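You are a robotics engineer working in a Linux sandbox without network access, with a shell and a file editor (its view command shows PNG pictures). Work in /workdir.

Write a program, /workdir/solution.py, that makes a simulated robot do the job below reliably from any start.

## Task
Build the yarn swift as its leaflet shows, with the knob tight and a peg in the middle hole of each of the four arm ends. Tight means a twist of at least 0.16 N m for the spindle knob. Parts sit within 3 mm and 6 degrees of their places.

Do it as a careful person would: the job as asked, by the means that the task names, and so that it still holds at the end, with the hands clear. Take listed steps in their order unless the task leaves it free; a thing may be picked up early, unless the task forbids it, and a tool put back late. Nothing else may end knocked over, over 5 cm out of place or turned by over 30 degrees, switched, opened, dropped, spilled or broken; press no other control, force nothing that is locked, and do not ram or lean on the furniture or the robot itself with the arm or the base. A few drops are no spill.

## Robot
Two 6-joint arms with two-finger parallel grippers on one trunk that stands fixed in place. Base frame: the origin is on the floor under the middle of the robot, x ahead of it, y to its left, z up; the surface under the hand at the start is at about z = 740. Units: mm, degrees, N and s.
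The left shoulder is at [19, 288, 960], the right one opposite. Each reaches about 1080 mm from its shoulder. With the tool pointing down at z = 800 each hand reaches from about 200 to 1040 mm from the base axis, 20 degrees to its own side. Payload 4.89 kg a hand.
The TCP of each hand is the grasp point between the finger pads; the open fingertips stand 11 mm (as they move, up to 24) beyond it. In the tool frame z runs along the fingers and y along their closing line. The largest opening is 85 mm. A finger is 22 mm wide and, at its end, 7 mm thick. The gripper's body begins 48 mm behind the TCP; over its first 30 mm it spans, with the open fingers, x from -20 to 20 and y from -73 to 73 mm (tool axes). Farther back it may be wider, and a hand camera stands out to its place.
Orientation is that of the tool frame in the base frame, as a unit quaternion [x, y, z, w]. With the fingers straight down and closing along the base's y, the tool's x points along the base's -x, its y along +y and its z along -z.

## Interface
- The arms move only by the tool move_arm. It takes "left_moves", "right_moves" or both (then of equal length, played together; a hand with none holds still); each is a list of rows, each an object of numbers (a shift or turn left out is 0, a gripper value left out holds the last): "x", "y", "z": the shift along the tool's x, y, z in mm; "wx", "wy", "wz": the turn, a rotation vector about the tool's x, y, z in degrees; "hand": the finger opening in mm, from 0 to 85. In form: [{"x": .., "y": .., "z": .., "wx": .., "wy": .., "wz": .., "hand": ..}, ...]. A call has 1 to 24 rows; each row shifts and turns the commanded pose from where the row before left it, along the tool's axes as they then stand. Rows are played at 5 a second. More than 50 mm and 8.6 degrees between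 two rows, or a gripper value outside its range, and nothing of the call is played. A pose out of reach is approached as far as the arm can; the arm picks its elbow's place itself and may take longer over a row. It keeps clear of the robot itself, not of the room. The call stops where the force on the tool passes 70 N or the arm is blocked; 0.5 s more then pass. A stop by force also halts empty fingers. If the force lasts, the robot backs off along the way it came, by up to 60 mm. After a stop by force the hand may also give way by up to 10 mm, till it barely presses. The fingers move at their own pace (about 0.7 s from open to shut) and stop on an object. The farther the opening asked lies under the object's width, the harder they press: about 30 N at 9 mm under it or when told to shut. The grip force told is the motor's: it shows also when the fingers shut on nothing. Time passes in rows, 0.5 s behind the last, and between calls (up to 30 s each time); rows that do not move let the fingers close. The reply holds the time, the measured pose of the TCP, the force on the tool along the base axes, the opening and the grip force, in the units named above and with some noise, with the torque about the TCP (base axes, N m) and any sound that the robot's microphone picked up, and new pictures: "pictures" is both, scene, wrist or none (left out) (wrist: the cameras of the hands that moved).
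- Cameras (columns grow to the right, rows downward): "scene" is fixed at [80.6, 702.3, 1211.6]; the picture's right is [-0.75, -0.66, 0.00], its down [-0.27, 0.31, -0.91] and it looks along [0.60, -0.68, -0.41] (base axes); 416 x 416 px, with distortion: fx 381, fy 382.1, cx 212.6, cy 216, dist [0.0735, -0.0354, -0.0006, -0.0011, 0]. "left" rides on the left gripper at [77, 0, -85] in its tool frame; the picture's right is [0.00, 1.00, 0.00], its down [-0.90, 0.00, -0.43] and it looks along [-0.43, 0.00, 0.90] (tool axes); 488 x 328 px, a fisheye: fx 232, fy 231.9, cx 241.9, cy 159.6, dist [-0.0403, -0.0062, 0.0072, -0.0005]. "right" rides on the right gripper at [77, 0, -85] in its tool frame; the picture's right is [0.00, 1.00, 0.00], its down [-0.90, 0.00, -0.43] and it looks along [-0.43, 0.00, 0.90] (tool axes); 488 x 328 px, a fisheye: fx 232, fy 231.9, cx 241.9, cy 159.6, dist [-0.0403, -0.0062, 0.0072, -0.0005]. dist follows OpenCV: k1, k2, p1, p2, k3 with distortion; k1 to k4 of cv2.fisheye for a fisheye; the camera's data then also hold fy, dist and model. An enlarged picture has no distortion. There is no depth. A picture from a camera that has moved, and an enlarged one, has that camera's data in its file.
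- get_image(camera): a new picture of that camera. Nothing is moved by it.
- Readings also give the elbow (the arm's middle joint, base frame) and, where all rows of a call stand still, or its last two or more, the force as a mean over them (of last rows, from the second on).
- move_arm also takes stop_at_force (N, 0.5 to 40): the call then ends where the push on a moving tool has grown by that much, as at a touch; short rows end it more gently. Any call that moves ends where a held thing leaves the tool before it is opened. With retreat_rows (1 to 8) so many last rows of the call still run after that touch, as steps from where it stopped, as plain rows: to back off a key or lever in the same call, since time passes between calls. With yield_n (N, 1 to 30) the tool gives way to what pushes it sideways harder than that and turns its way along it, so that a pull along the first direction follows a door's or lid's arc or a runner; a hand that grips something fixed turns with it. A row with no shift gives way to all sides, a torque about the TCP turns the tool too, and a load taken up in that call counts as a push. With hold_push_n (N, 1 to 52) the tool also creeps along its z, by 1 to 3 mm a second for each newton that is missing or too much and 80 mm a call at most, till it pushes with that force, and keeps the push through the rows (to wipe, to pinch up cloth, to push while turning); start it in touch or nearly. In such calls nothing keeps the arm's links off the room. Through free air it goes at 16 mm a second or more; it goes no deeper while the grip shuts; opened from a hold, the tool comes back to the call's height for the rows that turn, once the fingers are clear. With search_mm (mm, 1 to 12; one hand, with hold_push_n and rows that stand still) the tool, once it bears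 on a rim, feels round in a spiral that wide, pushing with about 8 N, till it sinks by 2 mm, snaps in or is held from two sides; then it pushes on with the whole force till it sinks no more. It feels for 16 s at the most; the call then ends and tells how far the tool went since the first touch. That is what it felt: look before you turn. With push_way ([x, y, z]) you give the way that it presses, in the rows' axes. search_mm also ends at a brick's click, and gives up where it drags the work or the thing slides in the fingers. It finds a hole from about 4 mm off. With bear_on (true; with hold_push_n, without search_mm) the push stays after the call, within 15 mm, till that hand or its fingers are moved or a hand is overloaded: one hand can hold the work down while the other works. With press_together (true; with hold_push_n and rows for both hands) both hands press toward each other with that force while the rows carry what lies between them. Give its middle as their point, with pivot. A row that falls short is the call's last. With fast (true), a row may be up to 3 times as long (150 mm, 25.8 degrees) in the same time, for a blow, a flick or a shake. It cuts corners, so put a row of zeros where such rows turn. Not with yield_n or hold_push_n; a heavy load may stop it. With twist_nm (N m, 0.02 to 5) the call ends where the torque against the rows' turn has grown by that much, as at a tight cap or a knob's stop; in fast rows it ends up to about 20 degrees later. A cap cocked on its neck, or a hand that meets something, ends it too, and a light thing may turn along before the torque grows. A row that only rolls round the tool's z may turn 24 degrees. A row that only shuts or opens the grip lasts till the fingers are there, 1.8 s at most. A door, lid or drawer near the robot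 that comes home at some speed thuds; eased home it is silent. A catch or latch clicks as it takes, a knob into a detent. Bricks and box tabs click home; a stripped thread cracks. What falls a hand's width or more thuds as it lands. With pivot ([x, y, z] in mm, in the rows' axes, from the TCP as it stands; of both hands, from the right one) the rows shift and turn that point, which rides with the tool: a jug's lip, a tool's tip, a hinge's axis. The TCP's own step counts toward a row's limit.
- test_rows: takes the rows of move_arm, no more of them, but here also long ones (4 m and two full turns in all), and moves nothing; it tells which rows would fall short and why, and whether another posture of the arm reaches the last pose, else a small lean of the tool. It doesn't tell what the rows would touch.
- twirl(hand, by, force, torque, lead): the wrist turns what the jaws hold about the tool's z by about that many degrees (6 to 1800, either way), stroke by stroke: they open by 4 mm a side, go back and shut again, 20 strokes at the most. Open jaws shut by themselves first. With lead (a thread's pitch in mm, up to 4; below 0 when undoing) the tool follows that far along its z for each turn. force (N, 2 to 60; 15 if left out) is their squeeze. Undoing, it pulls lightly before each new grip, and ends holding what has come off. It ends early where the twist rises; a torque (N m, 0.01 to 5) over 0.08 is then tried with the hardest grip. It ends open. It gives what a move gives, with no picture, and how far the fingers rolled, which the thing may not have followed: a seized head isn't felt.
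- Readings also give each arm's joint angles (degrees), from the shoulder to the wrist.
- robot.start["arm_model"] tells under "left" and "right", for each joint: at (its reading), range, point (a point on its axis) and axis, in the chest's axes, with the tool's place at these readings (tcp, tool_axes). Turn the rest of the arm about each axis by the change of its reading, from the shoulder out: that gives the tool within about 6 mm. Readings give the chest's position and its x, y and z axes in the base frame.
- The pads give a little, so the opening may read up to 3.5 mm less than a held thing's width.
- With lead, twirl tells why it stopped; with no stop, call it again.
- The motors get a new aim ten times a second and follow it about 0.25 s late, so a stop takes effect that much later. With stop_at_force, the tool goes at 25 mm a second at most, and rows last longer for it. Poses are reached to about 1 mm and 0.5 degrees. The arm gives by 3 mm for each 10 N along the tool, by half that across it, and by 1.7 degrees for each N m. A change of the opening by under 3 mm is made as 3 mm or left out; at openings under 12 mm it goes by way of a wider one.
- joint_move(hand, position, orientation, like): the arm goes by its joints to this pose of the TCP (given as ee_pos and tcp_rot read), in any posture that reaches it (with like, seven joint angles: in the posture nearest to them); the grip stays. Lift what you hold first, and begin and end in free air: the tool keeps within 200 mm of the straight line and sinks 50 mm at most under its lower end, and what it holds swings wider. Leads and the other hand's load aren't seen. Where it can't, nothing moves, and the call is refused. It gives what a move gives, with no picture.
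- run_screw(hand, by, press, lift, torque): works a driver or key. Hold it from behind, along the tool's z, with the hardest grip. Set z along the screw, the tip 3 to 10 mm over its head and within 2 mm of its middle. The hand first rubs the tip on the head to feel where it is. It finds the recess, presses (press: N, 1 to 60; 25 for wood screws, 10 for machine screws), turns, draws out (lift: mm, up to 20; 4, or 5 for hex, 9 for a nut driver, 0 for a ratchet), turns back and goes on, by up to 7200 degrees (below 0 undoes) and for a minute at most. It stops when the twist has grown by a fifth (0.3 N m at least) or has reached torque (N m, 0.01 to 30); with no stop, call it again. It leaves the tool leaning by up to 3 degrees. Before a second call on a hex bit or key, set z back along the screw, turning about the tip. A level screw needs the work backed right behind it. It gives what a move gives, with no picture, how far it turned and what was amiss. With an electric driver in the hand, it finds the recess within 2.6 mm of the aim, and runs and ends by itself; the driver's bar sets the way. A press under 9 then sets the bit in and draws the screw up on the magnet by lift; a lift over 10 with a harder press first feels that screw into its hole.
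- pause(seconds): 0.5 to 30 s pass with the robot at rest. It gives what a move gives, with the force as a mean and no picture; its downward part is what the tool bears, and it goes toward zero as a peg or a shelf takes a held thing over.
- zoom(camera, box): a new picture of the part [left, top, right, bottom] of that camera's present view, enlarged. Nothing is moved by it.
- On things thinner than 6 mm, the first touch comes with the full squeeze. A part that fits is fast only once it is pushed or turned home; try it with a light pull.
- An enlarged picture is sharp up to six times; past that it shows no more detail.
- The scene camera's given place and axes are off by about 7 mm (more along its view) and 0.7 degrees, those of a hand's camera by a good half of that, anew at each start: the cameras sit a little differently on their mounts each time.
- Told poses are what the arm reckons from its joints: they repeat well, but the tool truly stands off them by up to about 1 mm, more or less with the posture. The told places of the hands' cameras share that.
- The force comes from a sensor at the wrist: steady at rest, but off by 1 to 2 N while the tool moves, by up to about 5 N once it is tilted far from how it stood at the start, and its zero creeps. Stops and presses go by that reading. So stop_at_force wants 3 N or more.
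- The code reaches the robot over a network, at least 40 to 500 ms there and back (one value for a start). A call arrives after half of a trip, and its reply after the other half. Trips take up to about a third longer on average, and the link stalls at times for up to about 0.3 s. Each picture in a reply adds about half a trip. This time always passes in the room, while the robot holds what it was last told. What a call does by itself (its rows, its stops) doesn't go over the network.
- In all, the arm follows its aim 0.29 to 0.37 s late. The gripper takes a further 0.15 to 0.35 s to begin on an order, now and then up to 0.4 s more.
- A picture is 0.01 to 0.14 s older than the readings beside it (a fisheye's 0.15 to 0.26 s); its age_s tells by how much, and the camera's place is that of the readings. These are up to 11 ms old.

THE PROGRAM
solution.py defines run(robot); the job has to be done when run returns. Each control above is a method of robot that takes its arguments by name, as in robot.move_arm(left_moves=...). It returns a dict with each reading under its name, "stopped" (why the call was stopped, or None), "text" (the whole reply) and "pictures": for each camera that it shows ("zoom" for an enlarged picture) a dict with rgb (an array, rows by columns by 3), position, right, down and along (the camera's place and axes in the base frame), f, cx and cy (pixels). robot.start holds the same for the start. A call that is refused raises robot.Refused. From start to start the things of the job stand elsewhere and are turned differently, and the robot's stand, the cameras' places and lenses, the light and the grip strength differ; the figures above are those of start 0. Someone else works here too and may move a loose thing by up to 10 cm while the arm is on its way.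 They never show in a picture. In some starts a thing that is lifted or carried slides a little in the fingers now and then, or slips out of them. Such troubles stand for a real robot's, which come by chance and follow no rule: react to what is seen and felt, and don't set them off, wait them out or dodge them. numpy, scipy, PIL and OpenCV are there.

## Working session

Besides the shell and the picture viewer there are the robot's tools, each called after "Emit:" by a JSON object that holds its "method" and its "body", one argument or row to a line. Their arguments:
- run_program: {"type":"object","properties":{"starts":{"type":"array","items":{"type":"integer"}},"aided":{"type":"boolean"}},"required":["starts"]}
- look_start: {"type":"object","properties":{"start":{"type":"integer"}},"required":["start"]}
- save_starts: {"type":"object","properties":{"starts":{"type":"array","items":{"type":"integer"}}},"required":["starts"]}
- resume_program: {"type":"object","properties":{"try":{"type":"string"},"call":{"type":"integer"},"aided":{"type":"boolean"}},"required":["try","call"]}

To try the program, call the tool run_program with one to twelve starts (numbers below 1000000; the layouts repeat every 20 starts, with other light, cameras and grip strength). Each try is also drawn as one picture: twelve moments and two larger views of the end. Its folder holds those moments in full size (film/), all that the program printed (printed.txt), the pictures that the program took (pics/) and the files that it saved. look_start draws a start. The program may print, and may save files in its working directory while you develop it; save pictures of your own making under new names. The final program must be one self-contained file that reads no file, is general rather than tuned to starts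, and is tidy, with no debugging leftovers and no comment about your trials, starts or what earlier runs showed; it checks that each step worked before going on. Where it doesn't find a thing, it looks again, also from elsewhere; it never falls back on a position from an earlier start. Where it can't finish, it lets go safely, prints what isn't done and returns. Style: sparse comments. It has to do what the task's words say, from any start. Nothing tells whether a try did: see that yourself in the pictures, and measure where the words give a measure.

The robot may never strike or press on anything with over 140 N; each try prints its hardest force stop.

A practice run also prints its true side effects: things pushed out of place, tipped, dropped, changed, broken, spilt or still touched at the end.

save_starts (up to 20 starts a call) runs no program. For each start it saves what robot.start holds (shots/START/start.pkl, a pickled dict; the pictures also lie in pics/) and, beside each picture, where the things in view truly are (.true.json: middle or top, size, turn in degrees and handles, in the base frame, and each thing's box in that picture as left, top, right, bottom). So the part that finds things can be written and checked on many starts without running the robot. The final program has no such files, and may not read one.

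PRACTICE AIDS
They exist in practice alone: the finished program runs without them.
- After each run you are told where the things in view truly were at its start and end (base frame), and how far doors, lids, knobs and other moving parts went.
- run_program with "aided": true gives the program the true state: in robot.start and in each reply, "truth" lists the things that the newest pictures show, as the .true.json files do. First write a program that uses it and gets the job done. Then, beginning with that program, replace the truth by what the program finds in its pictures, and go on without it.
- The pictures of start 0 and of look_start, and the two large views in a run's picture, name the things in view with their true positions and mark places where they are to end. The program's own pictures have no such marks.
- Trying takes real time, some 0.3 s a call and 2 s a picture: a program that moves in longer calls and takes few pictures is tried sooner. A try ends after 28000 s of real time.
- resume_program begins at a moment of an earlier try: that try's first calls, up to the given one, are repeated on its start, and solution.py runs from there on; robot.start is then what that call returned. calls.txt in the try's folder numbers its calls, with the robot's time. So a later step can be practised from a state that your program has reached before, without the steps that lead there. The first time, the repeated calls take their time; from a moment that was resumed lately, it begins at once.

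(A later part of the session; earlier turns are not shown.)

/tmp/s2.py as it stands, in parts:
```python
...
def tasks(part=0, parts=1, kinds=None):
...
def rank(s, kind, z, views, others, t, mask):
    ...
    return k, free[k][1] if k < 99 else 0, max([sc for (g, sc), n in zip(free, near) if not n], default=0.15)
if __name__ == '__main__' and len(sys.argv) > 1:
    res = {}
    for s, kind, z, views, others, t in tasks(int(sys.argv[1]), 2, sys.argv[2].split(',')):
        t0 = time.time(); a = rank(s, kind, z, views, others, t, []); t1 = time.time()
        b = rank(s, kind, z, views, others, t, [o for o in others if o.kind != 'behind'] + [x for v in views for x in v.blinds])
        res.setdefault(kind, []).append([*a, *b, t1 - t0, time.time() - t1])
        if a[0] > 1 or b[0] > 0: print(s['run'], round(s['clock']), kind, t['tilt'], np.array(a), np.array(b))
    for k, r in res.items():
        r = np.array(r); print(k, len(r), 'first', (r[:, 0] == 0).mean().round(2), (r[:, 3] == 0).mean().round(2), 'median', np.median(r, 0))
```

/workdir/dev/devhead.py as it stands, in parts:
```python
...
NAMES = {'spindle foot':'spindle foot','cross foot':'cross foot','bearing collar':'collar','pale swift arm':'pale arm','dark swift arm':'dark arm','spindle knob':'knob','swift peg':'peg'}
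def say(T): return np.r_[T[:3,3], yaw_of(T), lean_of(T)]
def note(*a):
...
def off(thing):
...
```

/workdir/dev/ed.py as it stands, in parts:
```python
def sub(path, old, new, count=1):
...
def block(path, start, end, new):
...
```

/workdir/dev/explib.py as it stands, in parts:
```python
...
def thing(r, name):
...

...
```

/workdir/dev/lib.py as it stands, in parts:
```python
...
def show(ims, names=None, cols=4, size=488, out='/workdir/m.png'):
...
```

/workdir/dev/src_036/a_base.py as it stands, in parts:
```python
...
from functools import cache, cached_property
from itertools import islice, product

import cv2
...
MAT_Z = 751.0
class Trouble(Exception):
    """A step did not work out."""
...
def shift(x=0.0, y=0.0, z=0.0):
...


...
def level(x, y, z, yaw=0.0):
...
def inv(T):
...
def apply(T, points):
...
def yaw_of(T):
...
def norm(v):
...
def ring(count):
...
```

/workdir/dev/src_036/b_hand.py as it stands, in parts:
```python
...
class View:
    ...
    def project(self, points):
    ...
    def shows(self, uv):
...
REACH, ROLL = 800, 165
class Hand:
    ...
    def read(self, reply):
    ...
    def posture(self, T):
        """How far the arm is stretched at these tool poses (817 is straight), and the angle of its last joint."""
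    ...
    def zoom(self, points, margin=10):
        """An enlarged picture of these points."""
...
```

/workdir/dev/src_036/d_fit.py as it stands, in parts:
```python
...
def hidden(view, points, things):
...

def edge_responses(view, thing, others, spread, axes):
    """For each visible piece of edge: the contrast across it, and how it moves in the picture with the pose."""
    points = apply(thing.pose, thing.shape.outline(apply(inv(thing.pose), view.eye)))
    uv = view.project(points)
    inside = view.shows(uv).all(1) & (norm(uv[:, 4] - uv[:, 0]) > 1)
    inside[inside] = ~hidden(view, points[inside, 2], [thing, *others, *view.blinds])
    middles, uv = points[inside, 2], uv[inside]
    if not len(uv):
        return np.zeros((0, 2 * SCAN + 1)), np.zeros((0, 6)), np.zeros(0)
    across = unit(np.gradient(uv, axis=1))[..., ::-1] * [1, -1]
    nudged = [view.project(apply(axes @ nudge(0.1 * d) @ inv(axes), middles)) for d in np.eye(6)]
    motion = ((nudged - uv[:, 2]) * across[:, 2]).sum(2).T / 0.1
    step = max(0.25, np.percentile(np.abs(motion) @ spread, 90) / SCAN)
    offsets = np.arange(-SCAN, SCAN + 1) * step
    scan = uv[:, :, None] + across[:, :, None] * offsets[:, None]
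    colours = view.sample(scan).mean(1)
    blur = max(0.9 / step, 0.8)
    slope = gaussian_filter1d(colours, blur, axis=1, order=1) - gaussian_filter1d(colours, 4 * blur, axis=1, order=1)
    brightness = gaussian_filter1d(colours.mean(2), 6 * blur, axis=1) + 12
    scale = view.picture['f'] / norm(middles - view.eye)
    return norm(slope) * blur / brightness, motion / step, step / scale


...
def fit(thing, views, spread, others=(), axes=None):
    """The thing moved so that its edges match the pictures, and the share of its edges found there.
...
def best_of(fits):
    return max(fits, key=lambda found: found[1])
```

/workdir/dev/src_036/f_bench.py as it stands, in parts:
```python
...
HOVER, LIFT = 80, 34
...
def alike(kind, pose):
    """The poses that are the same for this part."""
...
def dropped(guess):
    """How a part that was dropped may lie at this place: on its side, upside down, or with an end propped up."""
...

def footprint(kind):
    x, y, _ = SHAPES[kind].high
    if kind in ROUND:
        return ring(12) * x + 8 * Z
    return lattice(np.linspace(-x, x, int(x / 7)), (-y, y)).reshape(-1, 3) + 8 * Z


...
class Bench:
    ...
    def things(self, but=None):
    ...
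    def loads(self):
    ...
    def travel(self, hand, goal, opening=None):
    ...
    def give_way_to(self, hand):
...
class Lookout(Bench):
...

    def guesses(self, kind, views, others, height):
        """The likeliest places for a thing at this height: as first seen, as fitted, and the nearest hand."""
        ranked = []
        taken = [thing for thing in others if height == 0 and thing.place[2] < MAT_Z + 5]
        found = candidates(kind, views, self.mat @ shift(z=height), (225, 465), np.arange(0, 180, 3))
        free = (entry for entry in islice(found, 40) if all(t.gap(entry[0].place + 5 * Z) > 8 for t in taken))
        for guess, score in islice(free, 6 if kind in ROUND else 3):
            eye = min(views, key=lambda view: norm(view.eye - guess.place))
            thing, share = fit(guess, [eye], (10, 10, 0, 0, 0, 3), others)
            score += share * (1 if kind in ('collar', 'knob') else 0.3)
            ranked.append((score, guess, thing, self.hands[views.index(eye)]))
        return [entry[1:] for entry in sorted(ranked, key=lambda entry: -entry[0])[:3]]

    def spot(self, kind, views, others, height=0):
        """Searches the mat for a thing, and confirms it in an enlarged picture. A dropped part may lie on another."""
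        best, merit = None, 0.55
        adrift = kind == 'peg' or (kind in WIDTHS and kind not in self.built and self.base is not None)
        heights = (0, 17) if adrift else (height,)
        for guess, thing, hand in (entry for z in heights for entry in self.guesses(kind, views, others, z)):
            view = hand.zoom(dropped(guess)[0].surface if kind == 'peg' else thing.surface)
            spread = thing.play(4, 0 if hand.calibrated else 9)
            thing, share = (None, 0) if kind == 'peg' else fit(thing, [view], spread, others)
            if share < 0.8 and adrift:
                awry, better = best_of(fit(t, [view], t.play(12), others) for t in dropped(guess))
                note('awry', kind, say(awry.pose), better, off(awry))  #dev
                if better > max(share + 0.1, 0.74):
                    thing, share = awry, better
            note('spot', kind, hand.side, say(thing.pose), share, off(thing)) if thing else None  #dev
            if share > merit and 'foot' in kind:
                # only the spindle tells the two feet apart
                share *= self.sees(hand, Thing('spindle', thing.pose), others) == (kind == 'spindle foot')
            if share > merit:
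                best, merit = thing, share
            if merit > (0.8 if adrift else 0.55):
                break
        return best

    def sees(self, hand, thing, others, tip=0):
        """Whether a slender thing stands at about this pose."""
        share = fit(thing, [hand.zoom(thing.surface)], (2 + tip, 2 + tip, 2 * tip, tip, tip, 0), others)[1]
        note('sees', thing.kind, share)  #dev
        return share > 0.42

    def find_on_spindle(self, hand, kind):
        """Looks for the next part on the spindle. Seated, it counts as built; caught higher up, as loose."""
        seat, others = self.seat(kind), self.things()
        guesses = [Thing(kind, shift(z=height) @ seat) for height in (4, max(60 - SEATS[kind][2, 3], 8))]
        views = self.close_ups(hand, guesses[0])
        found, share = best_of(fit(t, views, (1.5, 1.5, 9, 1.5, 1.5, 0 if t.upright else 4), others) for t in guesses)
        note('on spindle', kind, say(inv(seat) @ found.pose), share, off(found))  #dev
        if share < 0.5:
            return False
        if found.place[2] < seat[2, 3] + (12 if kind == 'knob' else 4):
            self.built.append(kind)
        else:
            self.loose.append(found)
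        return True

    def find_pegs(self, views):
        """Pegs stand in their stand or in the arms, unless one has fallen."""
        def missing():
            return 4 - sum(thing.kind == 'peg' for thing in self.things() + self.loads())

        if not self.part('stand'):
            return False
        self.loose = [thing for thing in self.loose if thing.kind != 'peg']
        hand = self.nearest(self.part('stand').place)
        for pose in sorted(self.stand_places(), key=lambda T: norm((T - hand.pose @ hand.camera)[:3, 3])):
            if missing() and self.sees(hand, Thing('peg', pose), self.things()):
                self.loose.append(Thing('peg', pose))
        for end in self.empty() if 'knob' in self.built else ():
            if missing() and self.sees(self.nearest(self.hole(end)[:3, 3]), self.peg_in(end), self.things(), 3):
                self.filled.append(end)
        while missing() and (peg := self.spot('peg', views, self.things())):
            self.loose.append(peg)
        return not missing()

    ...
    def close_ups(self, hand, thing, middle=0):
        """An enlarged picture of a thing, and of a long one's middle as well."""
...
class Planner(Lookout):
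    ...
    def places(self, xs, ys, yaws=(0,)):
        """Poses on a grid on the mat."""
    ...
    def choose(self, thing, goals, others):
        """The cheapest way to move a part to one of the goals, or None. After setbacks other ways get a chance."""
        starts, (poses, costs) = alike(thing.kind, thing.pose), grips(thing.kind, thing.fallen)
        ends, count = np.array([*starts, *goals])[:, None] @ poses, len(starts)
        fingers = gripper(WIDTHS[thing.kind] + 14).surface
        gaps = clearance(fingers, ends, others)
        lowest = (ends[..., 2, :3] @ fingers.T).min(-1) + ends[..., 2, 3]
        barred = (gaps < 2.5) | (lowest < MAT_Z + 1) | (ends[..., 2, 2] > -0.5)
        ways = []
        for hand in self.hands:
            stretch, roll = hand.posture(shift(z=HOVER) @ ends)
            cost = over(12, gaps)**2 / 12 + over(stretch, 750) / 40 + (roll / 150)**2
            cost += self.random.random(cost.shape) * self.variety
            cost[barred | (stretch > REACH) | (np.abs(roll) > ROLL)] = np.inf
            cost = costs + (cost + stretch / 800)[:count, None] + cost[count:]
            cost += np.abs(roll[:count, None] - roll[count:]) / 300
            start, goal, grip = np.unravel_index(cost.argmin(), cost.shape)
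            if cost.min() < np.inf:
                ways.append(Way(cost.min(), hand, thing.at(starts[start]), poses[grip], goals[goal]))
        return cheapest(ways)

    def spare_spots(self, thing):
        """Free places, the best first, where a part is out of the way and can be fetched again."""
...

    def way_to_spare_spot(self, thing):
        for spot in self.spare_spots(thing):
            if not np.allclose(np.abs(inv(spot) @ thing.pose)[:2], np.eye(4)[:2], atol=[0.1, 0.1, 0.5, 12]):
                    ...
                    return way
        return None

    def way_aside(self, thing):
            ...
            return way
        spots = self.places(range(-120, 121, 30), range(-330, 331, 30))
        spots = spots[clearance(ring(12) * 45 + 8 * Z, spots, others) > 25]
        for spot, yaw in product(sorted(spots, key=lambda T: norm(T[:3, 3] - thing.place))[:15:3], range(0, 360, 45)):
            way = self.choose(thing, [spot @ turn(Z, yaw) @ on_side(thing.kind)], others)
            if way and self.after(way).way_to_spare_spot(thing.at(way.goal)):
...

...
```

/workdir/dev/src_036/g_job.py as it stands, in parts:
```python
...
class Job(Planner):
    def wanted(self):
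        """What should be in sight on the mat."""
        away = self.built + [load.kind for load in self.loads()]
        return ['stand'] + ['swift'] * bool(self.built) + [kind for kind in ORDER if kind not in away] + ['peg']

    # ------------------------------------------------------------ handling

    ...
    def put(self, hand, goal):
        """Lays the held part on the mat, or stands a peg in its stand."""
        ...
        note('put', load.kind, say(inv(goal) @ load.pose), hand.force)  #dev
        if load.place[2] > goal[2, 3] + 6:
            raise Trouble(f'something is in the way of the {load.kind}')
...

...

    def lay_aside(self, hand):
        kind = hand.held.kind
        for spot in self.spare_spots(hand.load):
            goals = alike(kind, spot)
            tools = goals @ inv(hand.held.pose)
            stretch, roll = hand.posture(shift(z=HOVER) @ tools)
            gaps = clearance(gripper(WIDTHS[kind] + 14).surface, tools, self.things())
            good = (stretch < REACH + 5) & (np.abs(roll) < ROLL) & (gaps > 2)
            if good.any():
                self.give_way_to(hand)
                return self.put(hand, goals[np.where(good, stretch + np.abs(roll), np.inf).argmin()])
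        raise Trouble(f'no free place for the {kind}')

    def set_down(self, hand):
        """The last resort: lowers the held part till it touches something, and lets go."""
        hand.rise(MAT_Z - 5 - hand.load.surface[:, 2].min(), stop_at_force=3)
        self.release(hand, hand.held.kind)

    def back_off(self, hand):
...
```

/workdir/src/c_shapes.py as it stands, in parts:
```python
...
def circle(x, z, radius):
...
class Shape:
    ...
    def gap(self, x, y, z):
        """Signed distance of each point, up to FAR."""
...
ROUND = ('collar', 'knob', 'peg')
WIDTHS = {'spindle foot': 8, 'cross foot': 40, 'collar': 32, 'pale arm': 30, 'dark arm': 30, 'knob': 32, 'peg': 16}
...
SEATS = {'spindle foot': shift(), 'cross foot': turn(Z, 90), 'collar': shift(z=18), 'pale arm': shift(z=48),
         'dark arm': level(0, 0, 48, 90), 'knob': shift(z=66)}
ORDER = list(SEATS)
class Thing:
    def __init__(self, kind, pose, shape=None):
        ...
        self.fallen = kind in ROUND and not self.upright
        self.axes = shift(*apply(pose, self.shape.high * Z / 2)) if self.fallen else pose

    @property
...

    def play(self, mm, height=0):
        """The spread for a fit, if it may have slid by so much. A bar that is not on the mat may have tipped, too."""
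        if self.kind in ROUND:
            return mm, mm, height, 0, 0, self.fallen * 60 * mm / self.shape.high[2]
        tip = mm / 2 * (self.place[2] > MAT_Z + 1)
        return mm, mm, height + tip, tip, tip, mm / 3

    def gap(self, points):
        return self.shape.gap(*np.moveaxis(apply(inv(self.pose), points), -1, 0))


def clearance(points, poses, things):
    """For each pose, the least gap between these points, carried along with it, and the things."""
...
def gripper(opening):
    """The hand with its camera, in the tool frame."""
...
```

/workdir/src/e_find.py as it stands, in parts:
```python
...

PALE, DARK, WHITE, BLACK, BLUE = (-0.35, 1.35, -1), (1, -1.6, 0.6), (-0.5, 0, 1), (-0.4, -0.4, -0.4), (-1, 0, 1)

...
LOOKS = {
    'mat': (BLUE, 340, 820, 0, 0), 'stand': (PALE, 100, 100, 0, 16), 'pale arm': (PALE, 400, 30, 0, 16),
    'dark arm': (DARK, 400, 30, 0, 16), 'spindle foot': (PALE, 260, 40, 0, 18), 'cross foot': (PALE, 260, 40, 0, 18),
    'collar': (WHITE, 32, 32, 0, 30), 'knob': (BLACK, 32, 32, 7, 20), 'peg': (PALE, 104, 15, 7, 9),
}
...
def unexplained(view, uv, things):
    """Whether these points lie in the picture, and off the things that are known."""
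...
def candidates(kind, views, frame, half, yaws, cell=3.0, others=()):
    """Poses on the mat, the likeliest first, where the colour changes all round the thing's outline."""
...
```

```bash
cd /workdir && cat > /tmp/e2.py <<'E'
exec(open('/workdir/dev/ed.py').read())
block('src/e_find.py', 'def unexplained', 'MARGIN = 8', '''def unexplained(view, uv, things):
    """Whether these points lie in the picture, and off the things that are known."""
    free = np.ones(view.rgb.shape[:2], np.uint8)
    for points in (thing.surface for thing in [*things, *view.blinds] if thing.kind != 'behind'):
        for (u, v), distance in zip(view.project(points), norm(points - view.eye)):
            if distance > 70:
                cv2.circle(free, (round(u), round(v)), round(MARGIN * view.picture['f'] / distance), 0, cv2.FILLED)
    return view.shows(uv) * cv2.remap(free, np.float32(uv), None, cv2.INTER_NEAREST)


''')
E
python3 /tmp/e2.py; python3 - <<'E'
s = open('/tmp/s2.py').read()
i = s.index("if __name__")
s = s[:i] + '''
if __name__ == '__main__' and len(sys.argv) > 1:
    res = {}
    for s, kind, z, views, others, t in tasks(int(sys.argv[1]), 2, sys.argv[2].split(',')):
        if kind in ('collar', 'knob', 'pale arm'):
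            others = others + [Thing(NAMES[u['name']], level(*u['centre'][:2], u['foot_top_z'][0], u['yaw'])) for u in s['truth'] if 'arm' in u['name'] and NAMES[u['name']] != kind and NAMES[u['name']] not in [o.kind for o in others] and u['tilt'] < 3 and u['centre'][2] < 770]
        row = []
        for MARGIN in map(float, sys.argv[3].split(',')):
            row += rank(s, kind, z, views, others, t, others if MARGIN else [])
        res.setdefault(kind, []).append(row)
        if min(row[3::3]) > 0 or max(row[3::3]) > row[0]: print(s['run'], round(s['clock']), kind, t['tilt'], np.array(row))
    for k, r in res.items():
        r = np.array(r); print(k, len(r), 'first', (r[:, ::3] == 0).mean(0), 'median', np.median(r, 0))
'''
open('/tmp/s2.py', 'w').write(s)
E
(timeout 560 python3 /tmp/s2.py 0 knob,collar,peg 0,5,8 > /tmp/a.txt 2>&1 & timeout 560 python3 /tmp/s2.py 1 knob,collar,peg 0,5,8 > /tmp/b.txt 2>&1; wait); tail -n 25 /tmp/a.txt /tmp/b.txt | cut -c1-150
```

```text
==> /tmp/a.txt <==
032_start11 59 knob 0 [2.   0.51 0.58 2.   0.44 0.57 2.   0.48 0.57]
032_start18 676 peg 89 [99.    0.    0.29 99.    0.    0.29 99.    0.    0.29]
032_start18 689 peg 89 [99.    0.    0.38 99.    0.    0.32 99.    0.    0.32]
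032_start19 238 collar 180 [99.    0.    0.43 99.    0.    0.34 99.    0.    0.31]
032_start19 256 collar 180 [99.    0.    0.43 99.    0.    0.34 99.    0.    0.32]
033_start38 63 knob 0 [2.   0.48 0.57 1.   0.55 0.57 1.   0.55 0.57]
035_start15 390 knob 180 [ 0.    0.65  0.5  99.    0.    0.64  0.    0.63  0.51]
036_start42 260 collar 0 [0.   0.42 0.4  0.   0.47 0.4  1.   0.41 0.42]
036_start42 1145 peg 103 [0.   0.31 0.3  1.   0.29 0.3  1.   0.28 0.3 ]
036_start42 1175 peg 103 [ 1.    0.31  0.35 99.    0.    0.35 99.    0.    0.35]
036_start42 1217 peg 103 [0.   0.33 0.31 1.   0.3  0.31 1.   0.27 0.31]
036_start46 62 collar 0 [9.   0.35 0.42 6.   0.35 0.39 6.   0.35 0.38]
036_start46 104 collar 0 [9.   0.32 0.44 6.   0.32 0.4  5.   0.32 0.38]
036_start47 68 collar 0 [1.   0.4  0.5  1.   0.4  0.44 1.   0.4  0.43]
036_start49 238 collar 0 [ 3.    0.39  0.45  0.    0.45  0.41 99.    0.    0.41]
036_start51 207 collar 0 [2.   0.4  0.48 1.   0.4  0.4  2.   0.4  0.44]
036_start51 496 knob 0 [1.   0.52 0.53 3.   0.43 0.49 2.   0.45 0.51]
036_start51 559 knob 0 [21.    0.32  0.53 23.    0.3   0.49 27.    0.27  0.5 ]
036_start51 648 knob 0 [27.    0.31  0.54 26.    0.31  0.45 21.    0.29  0.5 ]
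collar 42 first [0.74 0.83 0.76] median [0.   0.49 0.43 0.   0.49 0.4  0.   0.49 0.4 ]
knob 65 first [0.86 0.91 0.91] median [0.   0.8  0.53 0.   0.79 0.49 0.   0.79 0.51]
peg 6 first [0.5  0.17 0.17] median [ 0.5   0.31  0.31 50.    0.14  0.31 50.    0.14  0.31]

==> /tmp/b.txt <==
032_start11 138 knob 0 [1.   0.52 0.53 1.   0.5  0.53 1.   0.53 0.58]
032_start11 347 knob 0 [0.   0.52 0.48 2.   0.46 0.51 1.   0.49 0.53]
032_start15 404 knob 180 [ 0.    0.65  0.5  99.    0.    0.67  0.    0.63  0.53]
032_start18 683 peg 89 [99.    0.    0.45 99.    0.    0.25 99.    0.    0.22]
032_start19 228 collar 180 [99.    0.    0.42 99.    0.    0.39 99.    0.    0.4 ]
032_start19 246 collar 180 [99.    0.    0.43 99.    0.    0.41 99.    0.    0.38]
033_start31 387 knob 0 [0.   0.62 0.54 1.   0.55 0.55 0.   0.58 0.5 ]
036_start42 424 knob 0 [1.   0.51 0.53 3.   0.51 0.64 4.   0.51 0.55]
036_start45 685 peg 103 [1.   0.34 0.35 1.   0.27 0.29 3.   0.24 0.29]
036_start47 198 collar 0 [3.   0.37 0.45 1.   0.37 0.39 2.   0.38 0.41]
036_start51 194 collar 0 [11.    0.33  0.5   5.    0.33  0.49  5.    0.33  0.47]
036_start51 525 knob 0 [20.    0.32  0.56 20.    0.33  0.53 18.    0.31  0.53]
036_start51 603 knob 0 [15.    0.35  0.51  8.    0.38  0.45 12.    0.35  0.52]
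036_start51 692 knob 0 [21.    0.31  0.52 21.    0.31  0.44 29.    0.26  0.51]
collar 42 first [0.62 0.88 0.83] median [0.   0.49 0.44 0.   0.49 0.4  0.   0.49 0.4 ]
knob 60 first [0.88 0.83 0.9 ] median [0.   0.8  0.53 0.   0.8  0.51 0.   0.8  0.52]
peg 7 first [0.43 0.57 0.71] median [1.   0.34 0.31 0.   0.27 0.26 0.   0.26 0.25]
```

```bash
cd /workdir && cat > /tmp/s3.py <<'E'
import sys; sys.argv = sys.argv[:1]
exec(open('/tmp/s2.py').read())
want = {('036_start51', 194, 'collar'), ('036_start46', 62, 'collar'), ('036_start51', 525, 'knob'), ('036_start42', 424, 'knob'), ('032_start11', 59, 'knob'), ('036_start47', 198, 'collar')}
ims, names = [], []
for s, kind, z, views, others, t in [*tasks(0, 2), *tasks(1, 2)]:
    if (s['run'], round(s['clock']), kind) not in want: continue
    v = min(views, key=lambda v: norm(v.eye - t['centre']))
    im = cv2.resize(v.rgb, None, fx=2, fy=2, interpolation=cv2.INTER_CUBIC)
    for k, (g, sc) in enumerate(islice(candidates(kind, views, s['snap']['job']['mat'], (225, 465), [0], 3.0, others), 8)):
        u, w = (2 * v.project(g.place + 12 * Z)).astype(int); cv2.putText(im, str(k), (u - 4, w + 4), 0, .5, (255, 0, 0), 1)
    u, w = (2 * v.project(np.array(t['centre']))).astype(int); cv2.circle(im, (u, w), 34, (0, 255, 0), 1)
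    ims.append(im[:488, 244 - 0:244 + 488] if False else im[:500, max(0, min(u - 250, 476)):][:, :500]); names.append('%s %d %s' % (s['run'], s['clock'], kind))
show(ims, names, 3, 500)
E
timeout 300 python3 /tmp/s3.py
```

```text
(no output)
```

View /workdir/m.png

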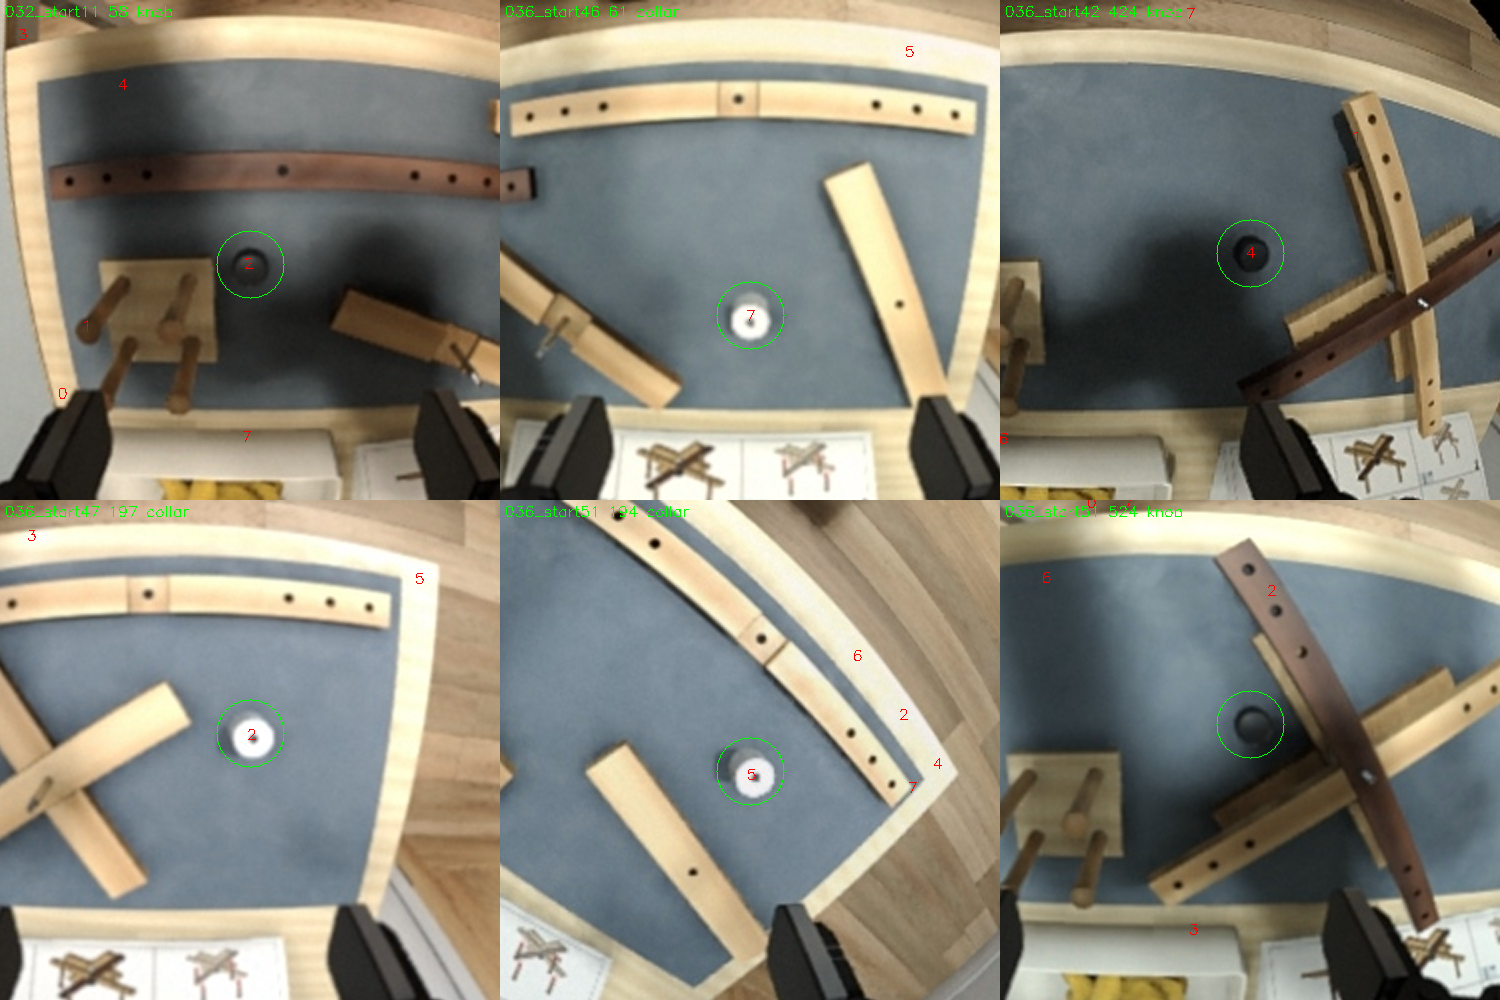

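```bash
cd /workdir && cat > /tmp/s4.py <<'E'
import sys; ARGS = sys.argv[1:]; sys.argv = sys.argv[:1]
exec(open('/tmp/s2.py').read())
kind = ARGS[0]
T = []
for s, k, z, views, others, t in [*tasks(0, 2, [kind]), *tasks(1, 2, [kind])]:
    if s['run'] in ('032_start18',) and kind == 'peg' or (s['run'] == '032_start19' and t['tilt'] == 180) or s['run'].startswith('035'): continue
    others = others + [Thing(NAMES[u['name']], level(*u['centre'][:2], u['foot_top_z'][0], u['yaw'])) for u in s['truth'] if 'arm' in u['name'] and NAMES[u['name']] not in [o.kind for o in others] and u['tilt'] < 3 and u['centre'][2] < 770]
    T.append((s, k, z, views, others, t))
MARGIN = 5
for look in eval(ARGS[1]):
    LOOKS[kind] = look
    for mask in (0, 1):
        r = np.array([rank(*x, x[4] if mask else []) for x in T])
        print(look, mask, len(r), 'first %.2f top3 %.2f' % ((r[:, 0] == 0).mean(), (r[:, 0] < 3).mean()), np.sort(r[:, 0])[-6:], 'lead', np.percentile(r[:, 1] - r[:, 2], [5, 25, 50]), flush=True)
E
(timeout 570 python3 /tmp/s4.py collar "[(c, 32, 32, h, 30) for c in (WHITE, (0, 0, 1), (0.3,0.3,0.3), (-0.3,0,1)) for h in (0, 30)]" > /tmp/a.txt 2>&1 & timeout 570 python3 /tmp/s4.py knob "[(c, d, d, a, b) for c in (BLACK, (0,0,-1), (0,-0.7,-1)) for d, a, b in ((32, 7, 20), (32, 14, 20), (34, 10, 21))]" > /tmp/b.txt 2>&1; wait); cat /tmp/a.txt /tmp/b.txt | cut -c1-150
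```

```text
((-0.5, 0, 1), 32, 32, 0, 30) 0 80 first 0.78 top3 0.94 [ 2.  3.  5.  6.  8. 10.] lead [-0.05  0.02  0.07]
((-0.5, 0, 1), 32, 32, 0, 30) 1 80 first 0.90 top3 0.96 [1. 1. 1. 5. 6. 6.] lead [-0.03  0.05  0.1 ]
((-0.5, 0, 1), 32, 32, 30, 30) 0 80 first 1.00 top3 1.00 [0. 0. 0. 0. 0. 0.] lead [0.11 0.18 0.23]
((-0.5, 0, 1), 32, 32, 30, 30) 1 80 first 1.00 top3 1.00 [0. 0. 0. 0. 0. 0.] lead [0.11 0.18 0.23]
((0, 0, 1), 32, 32, 0, 30) 0 80 first 0.99 top3 0.99 [0. 0. 0. 0. 0. 4.] lead [0.09 0.15 0.18]
((0, 0, 1), 32, 32, 0, 30) 1 80 first 1.00 top3 1.00 [0. 0. 0. 0. 0. 0.] lead [0.11 0.16 0.19]
((0, 0, 1), 32, 32, 30, 30) 0 80 first 1.00 top3 1.00 [0. 0. 0. 0. 0. 0.] lead [0.21 0.27 0.29]
((0, 0, 1), 32, 32, 30, 30) 1 80 first 1.00 top3 1.00 [0. 0. 0. 0. 0. 0.] lead [0.23 0.27 0.3 ]
((0.3, 0.3, 0.3), 32, 32, 0, 30) 0 80 first 0.99 top3 0.99 [0. 0. 0. 0. 0. 8.] lead [0.13 0.2  0.22]
((0.3, 0.3, 0.3), 32, 32, 0, 30) 1 80 first 0.99 top3 1.00 [0. 0. 0. 0. 0. 1.] lead [0.16 0.21 0.23]
((0.3, 0.3, 0.3), 32, 32, 30, 30) 0 80 first 1.00 top3 1.00 [0. 0. 0. 0. 0. 0.] lead [0.24 0.28 0.31]
((0.3, 0.3, 0.3), 32, 32, 30, 30) 1 80 first 1.00 top3 1.00 [0. 0. 0. 0. 0. 0.] lead [0.25 0.28 0.32]
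((-0.3, 0, 1), 32, 32, 0, 30) 0 80 first 0.99 top3 1.00 [0. 0. 0. 0. 0. 2.] lead [0.05 0.1  0.15]
((-0.3, 0, 1), 32, 32, 0, 30) 1 80 first 1.00 top3 1.00 [0. 0. 0. 0. 0. 0.] lead [0.06 0.13 0.16]
((-0.3, 0, 1), 32, 32, 30, 30) 0 80 first 1.00 top3 1.00 [0. 0. 0. 0. 0. 0.] lead [0.17 0.23 0.29]
((-0.3, 0, 1), 32, 32, 30, 30) 1 80 first 1.00 top3 1.00 [0. 0. 0. 0. 0. 0.] lead [0.19 0.23 0.29]
((-0.4, -0.4, -0.4), 32, 32, 7, 20) 0 124 first 0.86 top3 0.93 [ 6. 18. 24. 25. 26. 28.] lead [-0.13  0.12  0.24]
((-0.4, -0.4, -0.4), 32, 32, 7, 20) 1 124 first 0.88 top3 0.94 [ 8. 20. 21. 23. 26. 99.] lead [-0.12  0.14  0.27]
((-0.4, -0.4, -0.4), 32, 32, 14, 20) 0 124 first 0.85 top3 0.89 [10. 15. 21. 27. 28. 30.] lead [-0.17  0.08  0.2 ]
((-0.4, -0.4, -0.4), 32, 32, 14, 20) 1 124 first 0.85 top3 0.92 [11. 20. 25. 32. 35. 99.] lead [-0.14  0.13  0.24]
((-0.4, -0.4, -0.4), 34, 34, 10, 21) 0 124 first 0.88 top3 0.95 [ 5.  9. 22. 24. 26. 26.] lead [-0.13  0.14  0.24]
((-0.4, -0.4, -0.4), 34, 34, 10, 21) 1 124 first 0.94 top3 0.96 [ 2.  8. 18. 24. 26. 28.] lead [-0.04  0.16  0.29]
((0, 0, -1), 32, 32, 7, 20) 0 124 first 0.88 top3 0.94 [ 5. 10. 11. 11. 14. 22.] lead [-0.13  0.13  0.25]
((0, 0, -1), 32, 32, 7, 20) 1 124 first 0.90 top3 0.94 [ 3.  5. 11. 12. 12. 99.] lead [-0.1   0.14  0.27]
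((0, 0, -1), 32, 32, 14, 20) 0 124 first 0.85 top3 0.91 [10. 11. 17. 18. 19. 24.] lead [-0.15  0.11  0.22]
((0, 0, -1), 32, 32, 14, 20) 1 124 first 0.90 top3 0.95 [ 8. 14. 19. 21. 22. 25.] lead [-0.13  0.13  0.24]
((0, 0, -1), 34, 34, 10, 21) 0 124 first 0.90 top3 0.96 [ 2.  6.  8. 10. 10. 19.] lead [-0.09  0.14  0.26]
((0, 0, -1), 34, 34, 10, 21) 1 124 first 0.93 top3 0.96 [ 1.  4.  8. 12. 13. 17.] lead [-0.    0.15  0.28]
((0, -0.7, -1), 32, 32, 7, 20) 0 124 first 0.89 top3 0.93 [ 5. 20. 25. 26. 27. 99.] lead [-0.16  0.12  0.25]
((0, -0.7, -1), 32, 32, 7, 20) 1 124 first 0.90 top3 0.94 [11. 23. 24. 26. 28. 99.] lead [-0.11  0.16  0.28]
((0, -0.7, -1), 32, 32, 14, 20) 0 124 first 0.85 top3 0.89 [12. 17. 20. 27. 27. 99.] lead [-0.18  0.11  0.22]
((0, -0.7, -1), 32, 32, 14, 20) 1 124 first 0.88 top3 0.94 [14. 21. 26. 32. 99. 99.] lead [-0.14  0.15  0.25]
((0, -0.7, -1), 34, 34, 10, 21) 0 124 first 0.90 top3 0.94 [ 5. 15. 21. 23. 24. 28.] lead [-0.14  0.15  0.25]
((0, -0.7, -1), 34, 34, 10, 21) 1 124 first 0.94 top3 0.96 [ 2. 10. 22. 25. 28. 29.] lead [-0.03  0.17  0.28]
```

```bash
cd /workdir && cat > /tmp/s5.py <<'E'
import sys; ARGS = sys.argv[1:]; sys.argv = sys.argv[:1]
exec(open('/tmp/s2.py').read())
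kind = ARGS[0]
T = []
for s, k, z, views, others, t in [*tasks(0, 2, [kind]), *tasks(1, 2, [kind])]:
    if s['run'] in ('032_start18',) and kind == 'peg' or (s['run'] == '032_start19' and t['tilt'] == 180) or s['run'].startswith('035') or (s['run'] == '032_start15' and t['tilt'] == 180 and 0): continue
    others = others + [Thing(NAMES[u['name']], level(*u['centre'][:2], u['foot_top_z'][0], u['yaw'])) for u in s['truth'] if 'arm' in u['name'] and NAMES[u['name']] not in [o.kind for o in others] and u['tilt'] < 3 and u['centre'][2] < 770]
    T.append((s, k, z, views, others, t))
MARGIN = 5
LOOKS[kind] = eval(ARGS[1])
for s, k, z, views, others, t in T:
    mat = s['snap']['job']['mat']
    for mask in (0, 1):
        found = list(islice(candidates(kind, views, mat, (225, 465), np.arange(0, 180, 3), 3.0, others if mask else []), 40))
        taken = [thing for thing in others if thing.place[2] < MAT_Z + 5]
        found = [e for e in found if all(o.gap(e[0].place + 5 * Z) > 8 for o in taken)]
        found = sorted([(sc - 0.15 * (np.abs(apply(inv(mat), g.place)[:2]) > (170, 410)).any(), g) for g, sc in found], key=lambda e: -e[0])
        near = [norm(g.place[:2] - t['centre'][:2]) < 20 for _, g in found]
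        k0 = near.index(True) if any(near) else 99
        if k0 == 0 and found[0][0] > found[1][0] + 0.1: continue
        rows = []
        for (sc, g), n in list(zip(found, near))[:12]:
            eye = min(views, key=lambda view: norm(view.eye - g.place))
            rows.append((sc, fit(g, [eye], (10, 10, 0, 0, 0, 3), others)[1], n))
        rows = np.array(rows)
        k1 = list(rows[np.argsort(-rows[:, 0] - rows[:, 1]), 2]).index(1) if k0 < 12 else 99
        if k0 or k1: print(s['run'], round(s['clock']), t['tilt'], 'mask', mask, 'rank', k0, 'after fit', k1, rows[k0, :2] if k0 < 12 else '', rows[rows[:, 2] == 0, :2].max(0), flush=True)
E
(timeout 570 python3 /tmp/s5.py knob "((0,0,-1),34,34,10,21)" > /tmp/a.txt 2>&1 & timeout 570 python3 /tmp/s4.py peg "[(c, l, w, a, b) for c in (PALE, (1, 0, -1), (1,0,0), (0.7, 0.5, -0.7)) for l, w, a, b in ((104, 15, 7, 9), (104, 15, 12, 14))]" > /tmp/b.txt 2>&1; wait); cat /tmp/a.txt /tmp/b.txt | cut -c1-150
```

```text
032_start11 59 0 mask 0 rank 1 after fit 0 [0.52 0.85] [0.53 0.62]
036_start51 496 0 mask 1 rank 1 after fit 0 [0.5 0.9] [0.51 0.62]
036_start51 559 0 mask 0 rank 5 after fit 1 [0.35 0.75] [0.46 0.71]
036_start51 559 0 mask 1 rank 6 after fit 1 [0.33 0.7 ] [0.48 0.71]
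036_start51 648 0 mask 0 rank 8 after fit 0 [0.33 0.75] [0.49 0.5 ]
036_start51 648 0 mask 1 rank 6 after fit 0 [0.32 0.75] [0.48 0.5 ]
036_start51 711 0 mask 0 rank 1 after fit 1 [0.52 0.65] [0.55 0.69]
032_start18 172 0 mask 0 rank 1 after fit 0 [0.5  0.85] [0.51 0.71]
036_start51 525 0 mask 0 rank 7 after fit 0 [0.35 0.85] [0.49 0.62]
036_start51 525 0 mask 1 rank 4 after fit 0 [0.34 0.85] [0.51 0.62]
036_start51 603 0 mask 0 rank 2 after fit 0 [0.38 0.85] [0.44 0.58]
036_start51 603 0 mask 1 rank 2 after fit 0 [0.39 0.85] [0.48 0.58]
036_start51 692 0 mask 0 rank 4 after fit 0 [0.35 0.75] [0.44 0.46]
036_start51 692 0 mask 1 rank 4 after fit 0 [0.34 0.75] [0.46 0.48]
((-0.35, 1.35, -1), 104, 15, 7, 9) 0 10 first 0.70 top3 0.90 [ 0.  0.  0.  1.  1. 99.] lead [-0.21 -0.03  0.02]
((-0.35, 1.35, -1), 104, 15, 7, 9) 1 10 first 0.50 top3 0.90 [ 0.  1.  1.  1.  1. 99.] lead [-0.2  -0.01 -0.  ]
((-0.35, 1.35, -1), 104, 15, 12, 14) 0 10 first 0.70 top3 0.90 [ 0.  0.  0.  1.  2. 99.] lead [-0.22 -0.01  0.04]
((-0.35, 1.35, -1), 104, 15, 12, 14) 1 10 first 0.80 top3 0.90 [ 0.  0.  0.  0.  2. 99.] lead [-0.2   0.01  0.02]
((1, 0, -1), 104, 15, 7, 9) 0 10 first 0.90 top3 0.90 [ 0.  0.  0.  0.  0. 99.] lead [-0.23  0.    0.05]
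((1, 0, -1), 104, 15, 7, 9) 1 10 first 0.80 top3 0.90 [ 0.  0.  0.  0.  2. 99.] lead [-0.26  0.    0.02]
((1, 0, -1), 104, 15, 12, 14) 0 10 first 0.60 top3 0.90 [ 0.  0.  1.  1.  2. 99.] lead [-0.25 -0.03  0.09]
((1, 0, -1), 104, 15, 12, 14) 1 10 first 0.80 top3 0.90 [ 0.  0.  0.  0.  1. 99.] lead [-0.23  0.01  0.06]
((1, 0, 0), 104, 15, 7, 9) 0 10 first 0.40 top3 0.40 [16. 17. 22. 25. 99. 99.] lead [-0.51 -0.17 -0.15]
((1, 0, 0), 104, 15, 7, 9) 1 10 first 0.30 top3 0.40 [ 3. 11. 19. 27. 99. 99.] lead [-0.49 -0.19 -0.1 ]
((1, 0, 0), 104, 15, 12, 14) 0 10 first 0.40 top3 0.40 [ 4. 13. 16. 17. 21. 99.] lead [-0.34 -0.14 -0.12]
((1, 0, 0), 104, 15, 12, 14) 1 10 first 0.30 top3 0.40 [11. 15. 99. 99. 99. 99.] lead [-0.51 -0.47 -0.11]
((0.7, 0.5, -0.7), 104, 15, 7, 9) 0 10 first 0.50 top3 0.80 [ 0.  1.  2.  2.  3. 99.] lead [-0.27 -0.04  0.01]
((0.7, 0.5, -0.7), 104, 15, 7, 9) 1 10 first 0.50 top3 0.70 [ 0.  1.  2.  6.  9. 99.] lead [-0.29 -0.08 -0.  ]
((0.7, 0.5, -0.7), 104, 15, 12, 14) 0 10 first 0.50 top3 0.90 [ 0.  1.  1.  1.  2. 99.] lead [-0.25 -0.03  0.01]
((0.7, 0.5, -0.7), 104, 15, 12, 14) 1 10 first 0.40 top3 0.70 [ 1.  1.  2.  3.  6. 99.] lead [-0.29 -0.07 -0.01]
```

```bash
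cd /workdir && cp dev/src_036/e_find.py src/e_find.py && cat > /tmp/e3.py <<'E'
exec(open('/workdir/dev/ed.py').read())
sub('src/e_find.py', "PALE, DARK, WHITE, BLACK, BLUE = (-0.35, 1.35, -1), (1, -1.6, 0.6), (-0.5, 0, 1), (-0.4, -0.4, -0.4), (-1, 0, 1)",
    "PALE, DARK, WHITE, BLACK = (-0.35, 1.35, -1), (1, -1.6, 0.6), (0.3, 0.3, 0.3), (0, 0, -1)\nBLUE, BROWN = (-1, 0, 1), (1, 0, -1)")
sub('src/e_find.py', "'collar': (WHITE, 32, 32, 0, 30), 'knob': (BLACK, 32, 32, 7, 20), 'peg': (PALE, 104, 15, 7, 9),",
    "'collar': (WHITE, 32, 32, 25, 30), 'knob': (BLACK, 34, 34, 10, 21), 'peg': (BROWN, 104, 15, 8, 11),")

# fallen parts
sub('src/c_shapes.py', "        self.axes = shift(*apply(pose, self.shape.high * Z / 2)) if self.fallen else pose\n",
"""        self.axes = pose
        if self.fallen:
            self.axes = level(*apply(pose, self.shape.high * Z / 2), np.degrees(np.arctan2(pose[1, 2], pose[0, 2])))
""")
block('src/c_shapes.py', '    def play(self', '    def gap(self, points)', '''    def play(self, mm, height=0):
        """The spread for a fit, if it may have slid by so much. A long part may lie propped up on something, too."""
        if self.kind in ROUND:
            tip = mm * (self.fallen and self.kind == 'peg')
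            return mm, mm, height + tip, 0, tip, self.fallen * 60 * mm / self.shape.high[2]
        tip = mm / 2 * (self.place[2] > MAT_Z + 1)
        return mm, mm, height + tip, tip, tip, mm / 3

''')

sub('src/d_fit.py', 'def edge_responses(', '''def in_sight(view, thing, others):
    """The share of a thing that is in the picture and not behind something."""
    return (view.shows(view.project(thing.surface)) & ~hidden(view, thing.surface, [*others, *view.blinds])).mean()


def edge_responses(''')

block('src/f_bench.py', '    def guesses(self', '    def sees(self', '''    def guesses(self, kind, views, others, height):
        """The likeliest places for a thing at this height: as first seen, as fitted, and the nearest hand."""
        taken = [thing for thing in others if height == 0 and thing.place[2] < MAT_Z + 5]
        found = candidates(kind, views, self.mat @ shift(z=height), (225, 465), np.arange(0, 180, 3))
        free = [(score - 0.15 * (np.abs(apply(inv(self.mat), guess.place)[:2]) > (170, 410)).any(), guess)
                for guess, score in islice(found, 40) if all(thing.gap(guess.place + 5 * Z) > 8 for thing in taken)]
        ranked = []
        for score, guess in nlargest(12 if kind in ROUND else 3, free, itemgetter(0)):
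            eye = min(views, key=lambda view: norm(view.eye - guess.place))
            trial = dropped(guess)[0] if kind == 'peg' else guess
            thing, share = self.recognise([trial], eye, (10, 10, 0, 0, 0, 3), others)
            ranked.append((score + share * (1 if kind in ROUND else 0.3), guess, thing, self.hands[views.index(eye)]))
        return [entry[1:] for entry in nlargest(3, ranked, itemgetter(0))]

    def recognise(self, trials, view, spread, others):
        """The best fit of these. One that is mostly out of sight proves little."""
        fits = [fit(trial, [view], spread, others) for trial in trials]
        return best_of((thing, share * min(1, 2.5 * in_sight(view, thing, others))) for thing, share in fits)

    def spot(self, kind, views, others, height=0):
        """Searches the mat for a thing, and confirms it in an enlarged picture. A dropped part may lie on another."""
        best, merit = None, 0.55
        adrift = kind == 'peg' or (kind in WIDTHS and kind not in self.built and self.base is not None)
        heights = (0, 17) if adrift else (height,)
        for guess, thing, hand in (entry for z in heights for entry in self.guesses(kind, views, others, z)):
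            view = hand.zoom(thing.surface)
            thing, share = self.recognise([thing], view, thing.play(4, 0 if hand.calibrated else 9), others)
            if adrift and (share < 0.8 or kind == 'peg'):
                trials = dropped(guess)
                awry, better = self.recognise(trials, view, trials[0].play(12), others)
                note('awry', kind, say(awry.pose), better, off(awry))  #dev
                if better > max(share + 0.1, 0.72) or kind == 'peg':
                    thing, share = awry, better
            note('spot', kind, hand.side, say(thing.pose), share, off(thing))  #dev
            if share > merit and 'foot' in kind:
                # only the spindle tells the two feet apart
                share *= self.sees(hand, Thing('spindle', thing.pose), others) == (kind == 'spindle foot')
            if share > merit:
                best, merit = thing, share
            if merit > (0.8 if adrift else 0.55):
                break
        return best

''')
block('src/f_bench.py', '    def find_on_spindle(self', '    def find_pegs(self', '''    def find_on_spindle(self, hand, kind):
        """Looks for the next part on the spindle. Seated, it counts as built; caught higher up, as loose."""
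        seat, others = self.seat(kind), self.things()
        views, fits = self.close_ups(hand, Thing(kind, seat)), []
        spread = 1.5, 1.5, 9, 1.5, 1.5, 0 if kind in ROUND else 5
        # the first arm turns freely and may have swung
        for yaw in sorted(range(-88, 90, 8), key=abs) if kind == 'pale arm' else [0]:
            heights = 4, max(60 - SEATS[kind][2, 3], 8)
            fits += [fit(Thing(kind, seat @ level(0, 0, z, yaw)), views, spread, others) for z in heights]
            found, share = best_of(fits)
            if share > 0.75:
                break
        note('on spindle', kind, say(inv(seat) @ found.pose), share, off(found))  #dev
        if share < 0.5:
            return False
        if found.place[2] > seat[2, 3] + (12 if kind == 'knob' else 4):
            self.loose.append(found)
            return True
        self.built.append(kind)
        self.spin += yaw_of(inv(seat) @ found.pose) * ('arm' in kind)
        return True

''')
sub('src/a_base.py', "from itertools import islice, product\n", "from heapq import nlargest\nfrom itertools import islice, product\nfrom operator import itemgetter\n")
sub('src/d_fit.py', "key=lambda found: found[1])", "key=itemgetter(1))")

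# big things first
sub('src/g_job.py', """        away = self.built + [load.kind for load in self.loads()]
        return ['stand'] + ['swift'] * bool(self.built) + [kind for kind in ORDER if kind not in away] + ['peg']
""", """        away = self.built + [load.kind for load in self.loads()]
        parts = [kind for kind in (*ORDER[:2], 'dark arm', 'pale arm', 'collar', 'knob') if kind not in away]
        return ['stand'] + ['swift'] * bool(self.built) + parts + ['peg']
""")
sub('src/g_job.py', '"""What should be in sight on the mat."""', '"""What should be in sight on the mat; what is hardest to mistake comes first."""')

# laying aside
sub('src/f_bench.py', 'def footprint(kind):', '''def awkward(tools, fingers):
    """Whether the hand would touch the mat at these poses, or lie too flat."""
    lowest = (tools[..., 2, :3] @ fingers.T).min(-1) + tools[..., 2, 3]
    return (lowest < MAT_Z + 1) | (tools[..., 2, 2] > -0.5)


def footprint(kind):''')
sub('src/f_bench.py', """        lowest = (ends[..., 2, :3] @ fingers.T).min(-1) + ends[..., 2, 3]
        barred = (gaps < 2.5) | (lowest < MAT_Z + 1) | (ends[..., 2, 2] > -0.5)
""", """        barred = (gaps < 2.5) | awkward(ends, fingers)
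""")
sub('src/f_bench.py', """        spots = self.places(range(-120, 121, 30), range(-330, 331, 30))
        spots = spots[clearance(ring(12) * 45 + 8 * Z, spots, others) > 25]
        for spot, yaw in product(sorted(spots, key=lambda T: norm(T[:3, 3] - thing.place))[:15:3], range(0, 360, 45)):
""", """        for spot, yaw in product(self.open_spots(thing)[:15:3], range(0, 360, 45)):
""")
sub('src/f_bench.py', '    def way_to_spare_spot(self', '''    def open_spots(self, thing):
        """Places with room all round for a small part, the nearest first."""
        spots = self.places(range(-120, 121, 30), range(-330, 331, 30))
        spots = spots[clearance(ring(12) * 45 + 8 * Z, spots, self.things(but=thing)) > 25]
        return sorted(spots, key=lambda T: norm(T[:3, 3] - thing.place))

    def way_to_spare_spot(self''')
block('src/g_job.py', '    def lay_aside(self', '    def set_down(self', '''    def lay_aside(self, hand):
        """Puts the held part on a spare spot. A small one that is held too askew for that is let down in the open."""
        load, fingers = hand.load, gripper(WIDTHS[hand.held.kind] + 14).surface
        self.give_way_to(hand)
        for spot in self.spare_spots(load):
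            goals = alike(load.kind, spot)
            tools = goals @ inv(hand.held.pose)
            stretch, roll = hand.posture(shift(z=HOVER) @ tools)
            good = (stretch < REACH + 5) & (np.abs(roll) < ROLL) & ~awkward(shift(z=4) @ tools, fingers)
            good &= clearance(fingers, tools, self.things()) > 2
            if good.any():
                return self.put(hand, goals[np.where(good, stretch + np.abs(roll), np.inf).argmin()])
        for spot in self.open_spots(load)[:load.kind in ROUND]:
            self.travel(hand, shift(*(spot - load.axes)[:2, 3]) @ hand.aim)
            self.set_down(hand)
        raise Trouble(f'no good place for the {load.kind}')

''')
sub('src/g_job.py', "if load.place[2] > goal[2, 3] + 6:", "if load.place[2] > goal[2, 3] + (15 if load.fallen else 6):")
E
python3 /tmp/e3.py && sh dev/build.sh && python3 dev/undef.py; awk 'length > 120' src/*.py | grep -v '#dev'
```

```text
1687 solution.py
undefined {'STATE'}
attrs {'__dict__'}
unused {None, 'onward', '_', 'sys', '__getattr__', '__name__'}
```

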